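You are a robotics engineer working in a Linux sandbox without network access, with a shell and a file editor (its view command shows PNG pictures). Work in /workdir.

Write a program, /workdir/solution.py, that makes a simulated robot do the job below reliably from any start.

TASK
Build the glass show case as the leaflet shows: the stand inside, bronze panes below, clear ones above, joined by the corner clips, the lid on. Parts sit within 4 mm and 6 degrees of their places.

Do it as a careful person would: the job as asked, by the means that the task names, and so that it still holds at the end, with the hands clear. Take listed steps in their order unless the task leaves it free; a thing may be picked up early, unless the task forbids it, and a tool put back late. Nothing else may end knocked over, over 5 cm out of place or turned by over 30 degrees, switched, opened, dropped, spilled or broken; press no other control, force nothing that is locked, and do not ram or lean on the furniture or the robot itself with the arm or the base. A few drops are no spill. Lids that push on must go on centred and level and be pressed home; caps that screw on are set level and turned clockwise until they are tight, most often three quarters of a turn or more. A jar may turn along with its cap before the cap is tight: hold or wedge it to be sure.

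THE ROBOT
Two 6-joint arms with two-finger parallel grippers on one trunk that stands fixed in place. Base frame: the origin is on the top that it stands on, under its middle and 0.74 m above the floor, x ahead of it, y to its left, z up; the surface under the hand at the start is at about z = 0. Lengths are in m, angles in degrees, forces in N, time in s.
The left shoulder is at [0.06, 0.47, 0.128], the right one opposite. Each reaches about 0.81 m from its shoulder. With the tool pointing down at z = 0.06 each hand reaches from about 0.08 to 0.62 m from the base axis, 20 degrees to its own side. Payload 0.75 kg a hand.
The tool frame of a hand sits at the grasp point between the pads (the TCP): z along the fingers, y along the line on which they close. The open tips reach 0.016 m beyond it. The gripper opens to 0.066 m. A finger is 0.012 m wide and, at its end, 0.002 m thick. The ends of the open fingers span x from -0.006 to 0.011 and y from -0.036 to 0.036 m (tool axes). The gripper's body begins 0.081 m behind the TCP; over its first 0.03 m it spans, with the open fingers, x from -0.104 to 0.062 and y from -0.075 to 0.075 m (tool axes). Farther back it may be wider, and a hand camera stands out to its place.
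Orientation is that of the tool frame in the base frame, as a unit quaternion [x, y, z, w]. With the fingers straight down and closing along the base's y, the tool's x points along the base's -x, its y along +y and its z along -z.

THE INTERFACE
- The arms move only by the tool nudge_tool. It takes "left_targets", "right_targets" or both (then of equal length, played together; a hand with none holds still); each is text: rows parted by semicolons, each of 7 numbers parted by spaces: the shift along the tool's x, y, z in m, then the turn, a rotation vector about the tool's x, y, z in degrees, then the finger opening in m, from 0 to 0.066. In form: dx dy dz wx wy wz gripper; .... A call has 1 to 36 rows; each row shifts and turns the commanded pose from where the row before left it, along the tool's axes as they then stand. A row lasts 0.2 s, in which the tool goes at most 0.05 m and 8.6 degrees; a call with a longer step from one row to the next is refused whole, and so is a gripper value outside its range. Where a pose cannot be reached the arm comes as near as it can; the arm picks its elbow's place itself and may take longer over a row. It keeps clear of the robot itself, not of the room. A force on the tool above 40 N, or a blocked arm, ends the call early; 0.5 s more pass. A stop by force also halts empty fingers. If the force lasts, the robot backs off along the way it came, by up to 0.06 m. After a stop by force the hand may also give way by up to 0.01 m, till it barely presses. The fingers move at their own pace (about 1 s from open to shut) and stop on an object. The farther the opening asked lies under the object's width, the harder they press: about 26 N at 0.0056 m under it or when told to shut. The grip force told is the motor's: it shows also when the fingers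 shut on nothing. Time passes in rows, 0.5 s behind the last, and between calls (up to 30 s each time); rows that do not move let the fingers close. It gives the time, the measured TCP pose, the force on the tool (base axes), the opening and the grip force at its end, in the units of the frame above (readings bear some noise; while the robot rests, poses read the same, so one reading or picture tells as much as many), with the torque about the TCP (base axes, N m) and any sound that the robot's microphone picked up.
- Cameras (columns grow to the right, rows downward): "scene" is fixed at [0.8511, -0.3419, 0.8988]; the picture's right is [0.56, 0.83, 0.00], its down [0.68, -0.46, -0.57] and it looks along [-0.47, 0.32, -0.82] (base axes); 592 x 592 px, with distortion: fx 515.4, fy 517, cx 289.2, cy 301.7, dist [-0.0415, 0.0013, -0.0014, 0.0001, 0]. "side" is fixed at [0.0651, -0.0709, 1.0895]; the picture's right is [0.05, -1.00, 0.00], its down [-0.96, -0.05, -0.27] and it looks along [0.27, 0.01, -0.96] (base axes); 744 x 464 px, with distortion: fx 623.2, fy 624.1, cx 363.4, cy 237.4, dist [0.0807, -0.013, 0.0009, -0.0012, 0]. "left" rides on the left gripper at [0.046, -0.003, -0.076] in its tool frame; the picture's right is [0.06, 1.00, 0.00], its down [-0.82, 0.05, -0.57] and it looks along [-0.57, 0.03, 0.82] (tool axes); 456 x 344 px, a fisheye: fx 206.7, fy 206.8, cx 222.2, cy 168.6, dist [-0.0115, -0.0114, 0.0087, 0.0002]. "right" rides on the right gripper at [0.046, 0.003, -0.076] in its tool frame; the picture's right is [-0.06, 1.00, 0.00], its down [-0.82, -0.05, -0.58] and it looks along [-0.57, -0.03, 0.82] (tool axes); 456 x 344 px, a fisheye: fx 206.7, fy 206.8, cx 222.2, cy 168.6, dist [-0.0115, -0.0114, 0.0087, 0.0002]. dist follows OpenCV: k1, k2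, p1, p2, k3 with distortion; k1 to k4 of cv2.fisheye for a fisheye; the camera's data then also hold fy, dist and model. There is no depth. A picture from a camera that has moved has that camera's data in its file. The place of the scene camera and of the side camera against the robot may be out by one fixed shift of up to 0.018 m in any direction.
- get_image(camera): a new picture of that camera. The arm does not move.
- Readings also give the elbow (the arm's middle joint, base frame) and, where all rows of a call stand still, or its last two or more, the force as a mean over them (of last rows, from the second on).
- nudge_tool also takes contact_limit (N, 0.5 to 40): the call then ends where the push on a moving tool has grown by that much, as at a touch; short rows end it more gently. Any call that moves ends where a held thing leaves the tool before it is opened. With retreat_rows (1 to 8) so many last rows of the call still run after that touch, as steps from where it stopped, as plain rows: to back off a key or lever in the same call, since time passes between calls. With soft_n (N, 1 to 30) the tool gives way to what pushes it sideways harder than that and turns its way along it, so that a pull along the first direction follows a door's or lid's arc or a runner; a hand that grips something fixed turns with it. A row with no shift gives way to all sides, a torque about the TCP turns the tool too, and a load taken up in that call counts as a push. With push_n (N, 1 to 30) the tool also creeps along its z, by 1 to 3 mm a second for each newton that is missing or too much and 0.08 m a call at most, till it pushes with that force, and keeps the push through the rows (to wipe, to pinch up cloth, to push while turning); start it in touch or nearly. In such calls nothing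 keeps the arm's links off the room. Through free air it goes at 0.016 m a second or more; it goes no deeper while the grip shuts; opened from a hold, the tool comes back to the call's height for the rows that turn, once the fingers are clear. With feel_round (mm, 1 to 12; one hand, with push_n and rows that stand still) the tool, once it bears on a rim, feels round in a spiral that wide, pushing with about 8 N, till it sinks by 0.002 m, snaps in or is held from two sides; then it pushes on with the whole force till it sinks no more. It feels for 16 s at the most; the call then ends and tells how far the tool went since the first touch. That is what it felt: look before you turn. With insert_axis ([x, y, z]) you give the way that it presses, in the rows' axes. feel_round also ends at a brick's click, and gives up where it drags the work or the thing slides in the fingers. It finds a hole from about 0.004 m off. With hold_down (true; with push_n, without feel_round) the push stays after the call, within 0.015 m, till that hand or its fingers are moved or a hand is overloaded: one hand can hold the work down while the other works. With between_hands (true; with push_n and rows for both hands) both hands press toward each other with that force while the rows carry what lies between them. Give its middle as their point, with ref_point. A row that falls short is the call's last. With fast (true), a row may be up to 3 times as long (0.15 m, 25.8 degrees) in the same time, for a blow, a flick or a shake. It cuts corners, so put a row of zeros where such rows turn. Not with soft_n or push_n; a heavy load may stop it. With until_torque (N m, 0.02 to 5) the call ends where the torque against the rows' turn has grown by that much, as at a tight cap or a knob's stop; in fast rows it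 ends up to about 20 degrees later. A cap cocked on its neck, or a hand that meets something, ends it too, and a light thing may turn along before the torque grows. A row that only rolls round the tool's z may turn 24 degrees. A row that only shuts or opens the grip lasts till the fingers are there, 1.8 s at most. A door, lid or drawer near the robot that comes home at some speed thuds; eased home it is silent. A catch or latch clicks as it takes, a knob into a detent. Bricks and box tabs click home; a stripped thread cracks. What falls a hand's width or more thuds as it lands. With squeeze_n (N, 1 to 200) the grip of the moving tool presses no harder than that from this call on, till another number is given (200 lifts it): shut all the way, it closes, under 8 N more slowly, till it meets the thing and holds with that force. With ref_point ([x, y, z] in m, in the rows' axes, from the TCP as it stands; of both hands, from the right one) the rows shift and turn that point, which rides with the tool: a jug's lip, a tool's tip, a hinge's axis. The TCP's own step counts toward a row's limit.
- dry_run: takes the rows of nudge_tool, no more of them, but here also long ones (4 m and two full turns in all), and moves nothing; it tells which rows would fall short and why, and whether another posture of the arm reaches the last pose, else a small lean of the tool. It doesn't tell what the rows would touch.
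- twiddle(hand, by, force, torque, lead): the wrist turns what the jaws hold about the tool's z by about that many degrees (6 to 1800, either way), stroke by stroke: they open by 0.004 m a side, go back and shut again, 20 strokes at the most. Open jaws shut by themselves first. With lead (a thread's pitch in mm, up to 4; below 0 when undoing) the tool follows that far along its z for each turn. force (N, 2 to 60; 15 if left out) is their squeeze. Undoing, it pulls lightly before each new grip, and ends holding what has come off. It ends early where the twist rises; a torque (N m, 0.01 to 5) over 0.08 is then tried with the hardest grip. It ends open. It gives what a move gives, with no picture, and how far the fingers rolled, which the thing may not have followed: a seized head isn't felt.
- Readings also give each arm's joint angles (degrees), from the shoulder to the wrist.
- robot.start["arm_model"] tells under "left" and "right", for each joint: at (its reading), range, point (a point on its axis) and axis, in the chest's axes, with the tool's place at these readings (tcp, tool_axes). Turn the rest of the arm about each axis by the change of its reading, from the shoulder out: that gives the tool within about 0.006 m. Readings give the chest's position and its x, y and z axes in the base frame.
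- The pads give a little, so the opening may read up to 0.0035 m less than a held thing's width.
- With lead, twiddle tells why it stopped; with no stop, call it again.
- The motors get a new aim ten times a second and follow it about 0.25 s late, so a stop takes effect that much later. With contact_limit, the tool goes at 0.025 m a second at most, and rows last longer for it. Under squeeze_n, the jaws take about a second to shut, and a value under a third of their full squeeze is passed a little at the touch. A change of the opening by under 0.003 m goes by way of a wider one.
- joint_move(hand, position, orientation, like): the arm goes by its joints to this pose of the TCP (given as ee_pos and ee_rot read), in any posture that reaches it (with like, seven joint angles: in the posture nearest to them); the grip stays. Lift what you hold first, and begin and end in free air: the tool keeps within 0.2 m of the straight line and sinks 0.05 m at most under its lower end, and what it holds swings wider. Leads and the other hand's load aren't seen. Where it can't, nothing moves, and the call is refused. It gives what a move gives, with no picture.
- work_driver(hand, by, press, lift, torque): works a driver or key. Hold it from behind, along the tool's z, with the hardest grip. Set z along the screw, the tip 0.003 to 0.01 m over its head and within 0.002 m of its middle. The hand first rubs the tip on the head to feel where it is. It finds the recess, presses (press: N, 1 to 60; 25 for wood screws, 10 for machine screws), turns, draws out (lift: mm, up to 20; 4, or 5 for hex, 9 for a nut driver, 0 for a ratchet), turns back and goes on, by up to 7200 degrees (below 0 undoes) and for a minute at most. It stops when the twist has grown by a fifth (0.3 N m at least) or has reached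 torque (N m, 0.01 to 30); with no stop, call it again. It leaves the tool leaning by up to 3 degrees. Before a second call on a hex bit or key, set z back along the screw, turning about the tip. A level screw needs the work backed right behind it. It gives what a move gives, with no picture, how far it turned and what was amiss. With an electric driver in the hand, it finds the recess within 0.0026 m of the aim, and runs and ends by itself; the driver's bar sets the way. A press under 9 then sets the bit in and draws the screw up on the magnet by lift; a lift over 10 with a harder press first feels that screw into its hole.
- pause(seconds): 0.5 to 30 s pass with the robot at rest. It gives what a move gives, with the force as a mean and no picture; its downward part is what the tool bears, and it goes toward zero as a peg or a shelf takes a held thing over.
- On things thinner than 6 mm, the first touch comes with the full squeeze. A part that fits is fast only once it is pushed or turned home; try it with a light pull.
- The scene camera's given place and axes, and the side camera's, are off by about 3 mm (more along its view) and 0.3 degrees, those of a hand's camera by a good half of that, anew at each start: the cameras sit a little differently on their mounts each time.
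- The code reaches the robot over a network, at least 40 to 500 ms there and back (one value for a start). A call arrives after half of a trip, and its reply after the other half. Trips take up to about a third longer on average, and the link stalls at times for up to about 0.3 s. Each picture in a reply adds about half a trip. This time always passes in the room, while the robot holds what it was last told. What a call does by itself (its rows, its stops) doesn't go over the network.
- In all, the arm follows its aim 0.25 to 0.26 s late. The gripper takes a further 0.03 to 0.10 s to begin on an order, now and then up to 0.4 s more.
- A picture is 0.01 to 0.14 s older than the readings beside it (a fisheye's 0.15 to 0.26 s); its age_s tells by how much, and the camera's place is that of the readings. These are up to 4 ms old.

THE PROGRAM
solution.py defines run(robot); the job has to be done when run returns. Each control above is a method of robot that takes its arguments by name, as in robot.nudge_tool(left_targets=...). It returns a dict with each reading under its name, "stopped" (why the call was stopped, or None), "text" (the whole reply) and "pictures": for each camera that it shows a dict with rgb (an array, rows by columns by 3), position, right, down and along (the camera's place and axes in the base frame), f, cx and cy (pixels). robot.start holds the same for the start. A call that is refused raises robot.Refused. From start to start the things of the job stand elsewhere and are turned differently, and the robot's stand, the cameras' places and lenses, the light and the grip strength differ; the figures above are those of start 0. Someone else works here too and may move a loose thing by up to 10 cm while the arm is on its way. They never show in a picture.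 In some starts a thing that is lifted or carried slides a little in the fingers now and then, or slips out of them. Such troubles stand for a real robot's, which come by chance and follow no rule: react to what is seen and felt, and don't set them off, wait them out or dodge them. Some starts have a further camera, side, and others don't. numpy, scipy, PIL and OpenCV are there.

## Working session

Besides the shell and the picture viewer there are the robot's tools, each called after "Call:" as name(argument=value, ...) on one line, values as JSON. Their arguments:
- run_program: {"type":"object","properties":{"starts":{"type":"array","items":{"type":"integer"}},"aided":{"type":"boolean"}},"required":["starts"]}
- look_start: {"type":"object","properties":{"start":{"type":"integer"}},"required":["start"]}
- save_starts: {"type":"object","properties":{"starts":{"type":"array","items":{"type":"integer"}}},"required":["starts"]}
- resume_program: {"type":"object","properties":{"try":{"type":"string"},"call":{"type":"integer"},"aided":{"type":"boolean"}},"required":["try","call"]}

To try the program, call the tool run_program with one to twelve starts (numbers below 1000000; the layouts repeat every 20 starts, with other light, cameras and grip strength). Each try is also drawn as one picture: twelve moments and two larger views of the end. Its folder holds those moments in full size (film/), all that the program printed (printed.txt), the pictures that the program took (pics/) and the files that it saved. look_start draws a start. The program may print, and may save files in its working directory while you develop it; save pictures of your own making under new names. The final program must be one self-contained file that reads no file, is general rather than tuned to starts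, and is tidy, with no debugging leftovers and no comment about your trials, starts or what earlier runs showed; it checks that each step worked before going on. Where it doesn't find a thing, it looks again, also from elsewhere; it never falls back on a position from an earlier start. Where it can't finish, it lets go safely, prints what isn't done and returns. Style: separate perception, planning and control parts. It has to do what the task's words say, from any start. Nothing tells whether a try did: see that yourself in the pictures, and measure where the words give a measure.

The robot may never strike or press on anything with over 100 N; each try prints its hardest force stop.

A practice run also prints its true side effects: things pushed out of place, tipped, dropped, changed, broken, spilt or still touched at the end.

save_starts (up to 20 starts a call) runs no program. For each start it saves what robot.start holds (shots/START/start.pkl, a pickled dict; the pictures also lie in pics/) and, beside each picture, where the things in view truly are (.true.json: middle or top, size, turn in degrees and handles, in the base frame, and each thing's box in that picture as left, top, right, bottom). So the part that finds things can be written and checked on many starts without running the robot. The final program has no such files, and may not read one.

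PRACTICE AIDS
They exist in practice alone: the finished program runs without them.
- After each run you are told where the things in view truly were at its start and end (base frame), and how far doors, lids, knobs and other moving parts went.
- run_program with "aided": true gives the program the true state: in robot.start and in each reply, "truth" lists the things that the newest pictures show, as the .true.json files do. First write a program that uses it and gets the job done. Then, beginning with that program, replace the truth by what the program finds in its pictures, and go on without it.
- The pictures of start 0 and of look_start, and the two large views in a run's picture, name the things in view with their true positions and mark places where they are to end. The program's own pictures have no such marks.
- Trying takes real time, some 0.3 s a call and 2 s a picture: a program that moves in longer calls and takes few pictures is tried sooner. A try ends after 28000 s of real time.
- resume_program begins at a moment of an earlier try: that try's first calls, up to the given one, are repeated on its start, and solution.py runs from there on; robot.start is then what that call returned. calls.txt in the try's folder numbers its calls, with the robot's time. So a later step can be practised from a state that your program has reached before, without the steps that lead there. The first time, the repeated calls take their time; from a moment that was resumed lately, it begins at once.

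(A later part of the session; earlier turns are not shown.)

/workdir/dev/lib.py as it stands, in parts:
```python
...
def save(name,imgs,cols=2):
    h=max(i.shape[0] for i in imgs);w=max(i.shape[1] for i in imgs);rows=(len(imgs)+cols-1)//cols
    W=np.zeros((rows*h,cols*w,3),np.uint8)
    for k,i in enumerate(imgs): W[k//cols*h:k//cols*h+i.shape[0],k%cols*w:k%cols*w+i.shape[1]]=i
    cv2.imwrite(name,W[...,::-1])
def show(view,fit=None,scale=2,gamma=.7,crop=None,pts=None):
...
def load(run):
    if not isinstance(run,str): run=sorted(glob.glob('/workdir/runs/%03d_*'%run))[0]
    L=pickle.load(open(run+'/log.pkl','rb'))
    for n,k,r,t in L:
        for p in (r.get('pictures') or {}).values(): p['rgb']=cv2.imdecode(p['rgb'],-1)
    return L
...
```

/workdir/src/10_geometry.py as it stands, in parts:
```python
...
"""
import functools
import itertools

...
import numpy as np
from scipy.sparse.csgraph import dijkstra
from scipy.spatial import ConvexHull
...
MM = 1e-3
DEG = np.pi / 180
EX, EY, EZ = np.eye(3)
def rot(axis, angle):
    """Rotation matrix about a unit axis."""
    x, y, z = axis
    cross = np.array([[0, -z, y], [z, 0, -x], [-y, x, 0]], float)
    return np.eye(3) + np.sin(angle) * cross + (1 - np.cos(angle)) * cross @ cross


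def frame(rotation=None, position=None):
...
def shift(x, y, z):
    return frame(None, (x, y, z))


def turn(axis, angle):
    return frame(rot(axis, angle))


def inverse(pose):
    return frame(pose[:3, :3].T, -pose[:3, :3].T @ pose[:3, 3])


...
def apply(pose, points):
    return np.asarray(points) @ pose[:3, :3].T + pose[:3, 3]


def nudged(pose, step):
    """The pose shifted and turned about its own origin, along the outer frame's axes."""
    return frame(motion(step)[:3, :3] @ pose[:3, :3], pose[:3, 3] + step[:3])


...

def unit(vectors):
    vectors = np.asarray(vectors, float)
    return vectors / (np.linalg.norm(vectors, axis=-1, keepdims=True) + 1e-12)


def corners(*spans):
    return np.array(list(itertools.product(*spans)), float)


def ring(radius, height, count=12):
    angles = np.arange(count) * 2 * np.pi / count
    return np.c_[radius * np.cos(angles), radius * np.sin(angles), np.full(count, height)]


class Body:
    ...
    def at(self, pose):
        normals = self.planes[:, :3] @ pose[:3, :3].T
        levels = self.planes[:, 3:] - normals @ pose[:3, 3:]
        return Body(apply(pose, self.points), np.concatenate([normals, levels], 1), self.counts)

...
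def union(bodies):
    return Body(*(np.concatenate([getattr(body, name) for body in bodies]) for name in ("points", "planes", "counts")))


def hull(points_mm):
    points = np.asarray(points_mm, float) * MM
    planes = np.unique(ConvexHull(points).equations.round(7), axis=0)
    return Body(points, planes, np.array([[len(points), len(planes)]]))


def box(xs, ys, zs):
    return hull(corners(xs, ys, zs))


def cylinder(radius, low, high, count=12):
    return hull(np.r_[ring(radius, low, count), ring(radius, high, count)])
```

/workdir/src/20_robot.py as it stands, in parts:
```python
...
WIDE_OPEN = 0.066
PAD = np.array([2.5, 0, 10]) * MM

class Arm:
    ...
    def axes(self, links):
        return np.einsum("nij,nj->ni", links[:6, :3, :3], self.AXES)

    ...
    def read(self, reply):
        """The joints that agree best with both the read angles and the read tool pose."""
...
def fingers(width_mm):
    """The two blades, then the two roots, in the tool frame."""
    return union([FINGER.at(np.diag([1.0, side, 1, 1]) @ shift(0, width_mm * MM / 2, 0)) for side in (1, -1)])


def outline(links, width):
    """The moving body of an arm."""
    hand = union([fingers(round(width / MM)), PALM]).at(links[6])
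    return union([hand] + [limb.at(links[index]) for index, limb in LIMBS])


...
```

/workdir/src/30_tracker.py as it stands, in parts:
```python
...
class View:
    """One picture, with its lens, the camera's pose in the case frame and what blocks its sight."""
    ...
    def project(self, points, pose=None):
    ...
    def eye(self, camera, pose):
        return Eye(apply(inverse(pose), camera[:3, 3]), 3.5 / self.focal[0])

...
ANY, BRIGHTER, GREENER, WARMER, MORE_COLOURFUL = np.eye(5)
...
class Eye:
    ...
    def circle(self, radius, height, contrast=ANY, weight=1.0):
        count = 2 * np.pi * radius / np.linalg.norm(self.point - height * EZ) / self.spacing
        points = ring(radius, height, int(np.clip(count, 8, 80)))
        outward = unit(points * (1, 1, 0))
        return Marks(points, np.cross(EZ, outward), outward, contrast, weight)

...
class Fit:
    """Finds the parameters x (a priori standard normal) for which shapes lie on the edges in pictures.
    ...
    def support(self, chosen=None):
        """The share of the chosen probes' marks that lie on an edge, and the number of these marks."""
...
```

```bash
cd /workdir; cp -r src dev/src_v1; python3 - <<'E'
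import re
def sub(f,a,b):
    s=open(f).read();assert a in s,(f,a);open(f,'w').write(s.replace(a,b,1))
sub('src/10_geometry.py','import functools\n','import collections\nimport functools\n')
sub('src/10_geometry.py','from scipy.sparse','from scipy.optimize import linear_sum_assignment\nfrom scipy.sparse')
sub('src/10_geometry.py','def unit(vectors):','''def raised(pose, height):
    return shift(0, 0, height) @ pose


def about(point, pose):
    """The same turn, made about a point."""
    return shift(*point) @ pose @ shift(*-np.asarray(point))


def swing(points):
    """For each point, the matrix that gives its travel from a small shift and turn about the origin."""
    turning = np.cross(np.eye(3), np.asarray(points)[:, None]).transpose(0, 2, 1)
    return np.concatenate([np.broadcast_to(np.eye(3), turning.shape), turning], 2)


def mm_deg(*values):
    """Three lengths and three angles, in metres and radians."""
    return np.array(values) * np.repeat([MM, DEG], 3)


def unit(vectors):''')
sub('src/20_robot.py','PAD = np.array([2.5, 0, 10]) * MM','PAD = np.array([2.7, 0, 11]) * MM')
sub('src/20_robot.py','"""The two blades, then the two roots, in the tool frame."""','"""Each finger\'s blade and root, in the tool frame."""')
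E
cat > src/40_shapes.py <<'E'
# ======================================================================================
# The things: their shapes (in mm), their edges as cameras see them, and how they are held and fitted
# ======================================================================================

QUARTERS = [turn(EZ, k * np.pi / 2) for k in range(4)]
NORMALS = np.array([quarter[:3, 0] for quarter in QUARTERS])
BOARD_TOP, PLINTH_TOP = 15 * MM, 43 * MM

Grip = collections.namedtuple("Grip", "tool width")


def square(reach, height, length=None):
    """The four sides of a square about the z axis, in the order of NORMALS."""
    length = reach if length is None else length
    return np.array([apply(quarter, [(reach, -length, height), (reach, length, height)]) for quarter in QUARTERS]) * MM


def grips_at(point, closing, approach, tilts, width):
    """Grips on one point, leaning about the closing line, with the camera on either side."""
    ways = [(rot(closing, tilt * DEG) @ approach, side * closing) for tilt in tilts for side in (1, -1)]
    return [Grip(frame(np.c_[np.cross(y, z), y, z], np.array(point) * MM) @ shift(*-PAD), width * MM) for z, y in ways]


def turned_grips(grips, turns):
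    return [Grip(pose @ grip.tool, grip.width) for pose in turns for grip in grips]


def resting(body, pose):
    """The pose lowered until the body stands on z = 0, centred over the origin."""
    points = apply(pose, body.points)
    return shift(*-(points.max(0) + points.min(0))[:2] / 2, -points[:, 2].min()) @ pose


class Bench:
    """What stays put: the table and what is around it, the board with the plinth and the racks, and the leaflet."""

    board = box((-135, 195), (-420, 420), (0, 15))
    plinth = box((-82, 82), (-82, 82), (15, 43))
    racks = union([box((-12, 149), (132 * side, 218 * side), (15, 31)) for side in (1, -1)])
    leaflet = box((205, 400), (-543, -117), (0, 268))
    table = box((-900, 900), (-1200, 1200), (-50, 0))
    walls = union([box((-900, 900), (-800, -608), (0, 1200)), box((420, 600), (-800, 900), (0, 1200)),
                   box((100, 600), (660, 900), (0, 1200))])
    hiders = union([board, plinth, racks, leaflet])
    body = union([table, board, plinth, box((-97, 97), (-97, 97), (15, 25)), racks, leaflet, walls])
    RIM = np.array([(195, -420, 15), (195, 420, 15), (-135, 420, 15), (-135, -420, 15)]) * MM

    def marks(self, eye):
        rim = np.stack([self.RIM, np.roll(self.RIM, -1, 0)], 1)
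        toward = NORMALS @ eye.point
        far = toward < (self.RIM * NORMALS).sum(1)
        marks = eye.lines(rim[far], NORMALS[far], 0.6 * GREENER - 0.8 * BRIGHTER)
        far, near = toward < 0.082, toward > 0.09
        marks += eye.lines(square(82, 43)[far], NORMALS[far], BRIGHTER)
        marks += eye.lines(square(82, 43)[near], NORMALS[near], ANY, 0.2)
        marks += eye.lines(square(82, 25, 56)[near], NORMALS[near], BRIGHTER, 0.2)
        marks += eye.lines(square(54.7, 43), NORMALS, -GREENER, 0.3)
        marks += eye.lines(square(64.6, 43, 55), NORMALS, BRIGHTER, 0.3)
        return marks + eye.circle(15.2 * MM, PLINTH_TOP, ANY, 0.5)


class Fingers:
    """The two edges of each finger that the hand's own camera sees against the background."""

    EDGES = np.array([[(-3.36, 0.46, 10.9), (-24.25, 6.26, -46.6)], [(8.36, 2.83, 14.4), (14.2, 15.1, -14.3)]]) * MM
    OUTWARD = np.array([(-1, -1, 0), (0, 1, 1)])

    def __init__(self, width):
        self.edges = self.EDGES + EY * width / 2

    def marks(self, eye):
        mirror = np.array([1, -1, 1])
        return eye.lines([self.edges, self.edges * mirror], np.r_[self.OUTWARD, self.OUTWARD * mirror], BRIGHTER)


class Lathed:
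    """A round brass piece, from the radii and heights of its profile."""

    def __init__(self, profile):
        self.profile = np.array(profile, float)
        self.body = self.solid(32)

    def solid(self, count):
        rings = [ring(radius, height, count) for radius, height in self.profile]
        return union([hull(np.r_[low, high]) for low, high in zip(rings, rings[1:])])

    def marks(self, eye):
        bearing, distance = np.arctan2(eye.point[1], eye.point[0]), np.hypot(*eye.point[:2]) / MM
        sides = [[rot(EZ, bearing + side * np.arccos(min(1, low[0] / distance))) @ (low[0], 0, end[1]) for end in (low, high)]
                 for low, high in zip(self.profile, self.profile[1:]) if low[0] == high[0] for side in (1, -1)]
        marks = eye.lines(np.array(sides) * MM, contrast=-WARMER)
        for radius, height in self.profile * MM:
            marks += eye.circle(radius, height, -WARMER)
        return eye.outline(marks, self.body)


class Shape:
    """A kind of part.

    places: its poses in the finished case. twins: the turns that leave it as it is. rests: how it can lie about,
    the way it is built in first. keys: the points that enter first, depth: how far they enter, and binds: how firmly
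    it holds a neighbour along its axes. slack: how far it may be off its place once it is built in.
    """

    opaque = True
    twins = [np.eye(4)]
    rests = []
    depth = 14 * MM
    binds = np.ones(3)
    play = 20 * MM

    def entry(self, attempt):
        """The pose in which it hovers, then the stages of its way in, all relative to its place."""
        return shift(0, 0, self.depth + 5 * MM), [[shift(0, 0, self.depth - 7 * MM)], [shift(0, 0, -2 * MM)]]


class Stand(Shape):
    """Its origin is the middle of its foot's underside."""

    name = "stand"
    lathed = Lathed([(13.2, 0), (14.7, 1.5), (14.7, 18), (7.7, 24), (7.7, 50), (22, 55), (22, 67)])
    body = union([cylinder(15, 0, 24), cylinder(8, 24, 50, 6), cylinder(22.3, 52, 68)])
    solid = lathed.body
    twins = [turn(EZ, k * 15 * DEG) for k in range(24)]
    places = [shift(0, 0, 29 * MM)]
    rests = [np.eye(4), resting(solid, turn(EY, 82.5 * DEG)), resting(solid, turn(EY, np.pi))]
    grips = turned_grips(grips_at((0, 0, 60), EY, -EZ, (0, 15, 30, 45, 60, 82), 44), twins)
    keys = ring(12, 0, 4) * MM
    slack = mm_deg(0.3, 0.3, 0.3, 0.7, 0.7, 0.01)

    def marks(self, eye):
        marks = self.lathed.marks(eye)
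        return marks + eye.circle(18 * MM, 68 * MM, WARMER, 0.5) if eye.point[2] > 0.1 else marks


class Pane(Shape):
    """Its origin is the middle of its lower edge, its y its normal."""

    opaque = False
    body = solid = box((-54.5, 54.5), (-2.5, 2.5), (0, 109))
    twins = QUARTERS[::2]
    grips = grips_at((0, 0, 92), EY, -EZ, (0, 15, -15, 30, -30, 45, -45, 55, -55, 65, -65), 5)
    keys = np.array([(-54.5, 0, 0), (54.5, 0, 0)]) * MM
    binds = np.array([0.3, 1, 1])
    play = 16 * MM

    def __init__(self, name, rim_contrast, level, slack):
        self.name, self.rim_contrast, self.slack = name, rim_contrast, slack
        self.places = [QUARTERS[k] @ shift(0, 60 * MM, level * MM) for k in (0, 2, 3, 1)]

    def marks(self, eye):
        upright = shift(0, 0, 54.5 * MM) @ turn(EX, np.pi / 2)
        facing = NORMALS @ apply(inverse(upright), eye.point) > 54.5 * MM
        one, other = (eye.lines(apply(upright, square(54.5, 2.5 * side)), -side * EY, self.rim_contrast,
                                np.where(facing, 0.5, 0.25)) for side in (1, -1))
        return one + other

    def entry(self, attempt):
        """It goes in with one corner first, slides up to the end of the gap, and then comes level."""
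        side = (-1) ** attempt

        def slanted(angle, beyond, height):
            return shift(side * beyond * MM, 0, height * MM) @ about(side * self.keys[1], turn(EY, side * angle * DEG))

        return slanted(4, -3, 19), [[slanted(4, -3, 10), slanted(4, 1, 9), slanted(0, 0.6, 6)], [slanted(0, 0, -2)]]


class Clip(Shape):
    """Its origin is the middle of its post; its slotted arms run along x and y."""

    name = "clip"
    SWAP = frame(np.array([[0.0, 1, 0], [1, 0, 0], [0, 0, -1]]))
    WALL = [(5.7, 15.5), (4.7, 15.5), (2.8, 11), (2.8, -11), (4.7, -15.5), (5.7, -15.5)]
    arm = union([hull([(x, side * y, z) for x in (5, 23.6) for y, z in wall]) for wall in [WALL] for side in (1, -1)]
                + [box((5, 23.6), (-3, 3), (-1.5, 1.5))])
    solid = union([box((-5.7, 5.7), (-5.7, 5.7), (-15.5, 15.5)), arm, arm.at(SWAP)])
    body = union([box((-5.7, 23.6), (-5.7, 5.7), (-15.5, 15.5)), box((-5.7, 5.7), (-5.7, 23.6), (-15.5, 15.5))])
    twins = [np.eye(4), SWAP]
    places = [quarter @ shift(-60 * MM, -60 * MM, 139.5 * MM) for quarter in QUARTERS]
    rests = [resting(body, np.eye(4)), resting(body, turn(EX, np.pi / 2)),
             resting(body, turn(EX, np.pi / 2) @ turn(EZ, -135 * DEG))]
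    grips = (turned_grips(grips_at((17.5, 0, 5), EY, -EZ, (0, 15, 30, 45, 60), 11.4)
                          + grips_at((17.5, 0, -5), EY, EZ, (0, -15, -30, -45, -60), 11.4)
                          + grips_at((17.5, 0, 0), EY, -EX, (0,), 11.4), twins)
             + grips_at((1, 1, 0), EZ, unit(EX + EY), (0, 22, -22, 45, -45), 31))
    keys = np.array([(16, 0, -15.5), (0, 16, -15.5)]) * MM
    slack = mm_deg(1.5, 1.5, 0.4, 1, 1, 1)
    play = 16 * MM

    def __init__(self):
        walls = np.array([[(y * side, z) for y, z in self.WALL] for side in (1, -1)])
        ends = np.concatenate([np.full((2, 6, 1), 23.6), walls], 2)
        lines = [np.stack([ends, np.roll(ends, 1, 1)], 2), np.stack([ends, ends - (17.9, 0, 0)], 2),
                 [[(x, -5.7, z), (x, 5.7, z)] for x, z in corners((-5.7, 5.7), (-15.5, 15.5))],
                 [[(23.6, -2.8, z), (23.6, 2.8, z)] for z in (-1.5, 1.5)]]
        lines = np.concatenate([np.reshape(group, (-1, 2, 3)) for group in lines]) * MM
        upright = np.array([[(x, x, -15.5), (x, x, 15.5)] for x in (-5.7, 5.7)]) * MM
        self.edges = np.r_[lines, apply(self.SWAP, lines), upright]

    def marks(self, eye):
        return eye.outline(eye.lines(self.edges, contrast=MORE_COLOURFUL), self.solid)

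    def entry(self, attempt):
        """It starts a little outside its place, so that the post clears the panes' ends."""
        out = -(1.0, 1.8, 0.4)[attempt % 3] * MM
        return shift(out, out, 19 * MM), [[shift(out, out, 11 * MM), shift(0, 0, 6 * MM)], [shift(0, 0, -2 * MM)]]


class Lid(Shape):
    """Its origin is the middle of its skirt's lower edge."""

    name = "lid"
    knob = Lathed([(12, 30), (12, 42)])
    plate = union([box((-76, 76), (-76, 76), (10, 18)), box((-70, 70), (-70, 70), (0, 10))])
    body = solid = union([plate, cylinder(12, 18, 43)])
    twins = QUARTERS
    places = [shift(0, 0, 240 * MM)]
    rests = [np.eye(4)]
    grips = turned_grips(grips_at((0, 0, 34), EY, -EZ, (0, 15, 30, 45), 24), Stand.twins)
    keys = np.array([apply(quarter, (60, 0, 0)) for quarter in QUARTERS]) * MM
    depth = 10 * MM
    slack = mm_deg(2, 2, 0.5, 0.5, 0.5, 1)

    def marks(self, eye):
        edges = eye.lines(np.r_[square(76, 18), square(76, 10), square(70, 0)], contrast=0.5 * GREENER + 0.6 * BRIGHTER)
        return eye.outline(edges, self.plate) + self.knob.marks(eye)


BENCH, STAND, CLIP, LID = Bench(), Stand(), Clip(), Lid()
BRONZE = Pane("bronze pane", BRIGHTER, 29, mm_deg(0.4, 0.3, 0.2, 1.2, 0.15, 0.2))
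CLEAR = Pane("clear pane", -0.7 * GREENER + 0.3 * BRIGHTER, 141, mm_deg(1.2, 1.5, 0.4, 1.8, 0.3, 0.7))
BUILD_ORDER = (STAND, BRONZE, CLIP, CLEAR, LID)
RACK_SLOTS = [(shape, shift((5 + 42 * index) * MM, side * 175 * MM, BOARD_TOP) @ turn(EZ, np.pi / 2))
              for shape, side in ((BRONZE, 1), (CLEAR, -1)) for index in range(4)]

E
cat > dev/t12.py <<'E'
exec(open('dev/lib.py').read())
V=pickle.load(open('dev/V.pkl','rb'));ims=[]
P=shift(.241,.351,0)@turn(EZ,-1*DEG)@STAND.rests[1];S=mm_deg(4,4,2,1,1,8)
for k in (23,25,27,29):
    v=V[7,k];t=time.time();f=Fit(lambda x:[(v,v.pose,STAND,nudged(P,x*S))],6,lambda x:None,(14,4),3000);print(f.support(),f.x*S/mm_deg(*[1]*6),time.time()-t)
    u=v.project(apply(P,[[0,0,.034]]))[0];ims.append(show(v,f,4,.8,crop=(u[0]-60,u[1]-60,u[0]+60,u[1]+60)))
d=pickle.load(open('runs/004_start0/log.pkl','rb'))
for p in d['pics']:
    v=View(p['p']);P=shift(.347,.368,.015)@turn(EZ,(16+180)*DEG)@CLIP.rests[0];S=mm_deg(5,5,5,3,3,3);t=time.time()
    f=Fit(lambda x:[(v,v.pose,CLIP,nudged(P,x*S))],6,lambda x:None,(24,6,3),10000);print(f.support(),f.x,time.time()-t)
    u=v.project(apply(nudged(P,f.x*S),[[.009,.009,0]]))[0];ims.append(show(v,f,4,.8,crop=(u[0]-60,u[1]-60,u[0]+60,u[1]+60)))
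save('v/a.png',ims,4)
E
python3 dev/t12.py
```

```text
(np.float64(0.7335869901980782), np.float64(113.0)) [ 2.57  0.39 -0.4   0.    0.47  1.04] 0.054372549057006836
(np.float64(0.6832442030550285), np.float64(110.0)) [-0.56 -0.17 -3.83  0.02  2.23  0.95] 0.030264854431152344
(np.float64(0.5773097407401394), np.float64(107.0)) [ 0.16 -0.15 -0.62 -0.   -0.51  2.54] 0.02710723876953125
(np.float64(0.6741800158467279), np.float64(111.0)) [-1.41 -0.01 -4.36  0.02  2.58  0.93] 0.02967095375061035
(np.float64(0.638345009361731), np.float64(70.0)) [-0.51 -0.74 -0.07 -1.41  0.9   0.01] 0.07876253128051758
(np.float64(0.6012245045210306), np.float64(98.0)) [-0.82  1.56 -0.75 -0.29  0.55  0.56] 0.09151148796081543
(np.float64(0.6103423858289927), np.float64(66.0)) [-0.32 -0.37 -0.35 -1.52  0.81  0.12] 0.05953407287597656
(np.float64(0.5039394013541857), np.float64(70.0)) [-1.71  1.09 -0.94 -1.03  1.3   0.12] 0.06441640853881836
(np.float64(0.5228291825181282), np.float64(82.0)) [-0.45 -0.25 -0.08 -1.26  0.39 -0.17] 0.06964993476867676
(np.float64(0.4624714118032218), np.float64(95.0)) [-1.66 -0.21 -0.27 -1.4   0.86 -0.22] 0.07908964157104492
(np.float64(0.5298199243182347), np.float64(70.0)) [-0.58 -0.84 -0.15 -0.96  0.99  0.34] 0.057558298110961914
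(np.float64(0.494274868938974), np.float64(79.0)) [ 0.34  0.47  0.15 -0.45  0.38  0.22] 0.06772923469543457
(np.float64(0.4812806564195948), np.float64(76.0)) [-0.69 -0.84 -0.04 -0.61  1.24 -0.25] 0.06715631484985352
(np.float64(0.4051204051194526), np.float64(102.0)) [ 1.57 -0.91  0.68  0.45  0.08 -0.2 ] 0.08148455619812012
(np.float64(0.4790106017345656), np.float64(69.0)) [-0.97 -0.78 -0.4  -0.14  0.44  0.18] 0.05754709243774414
(np.float64(0.3728374145205617), np.float64(84.0)) [ 0.8  -1.44  0.97 -0.29 -0.75  0.38] 0.07731914520263672
(np.float64(0.5273390826402992), np.float64(79.0)) [-0.95 -0.39  0.08 -0.84  0.06  0.51] 0.06746435165405273
(np.float64(0.43231264766642497), np.float64(99.0)) [-0.13 -1.28  0.83 -1.38 -0.27  0.47] 0.07857370376586914
```

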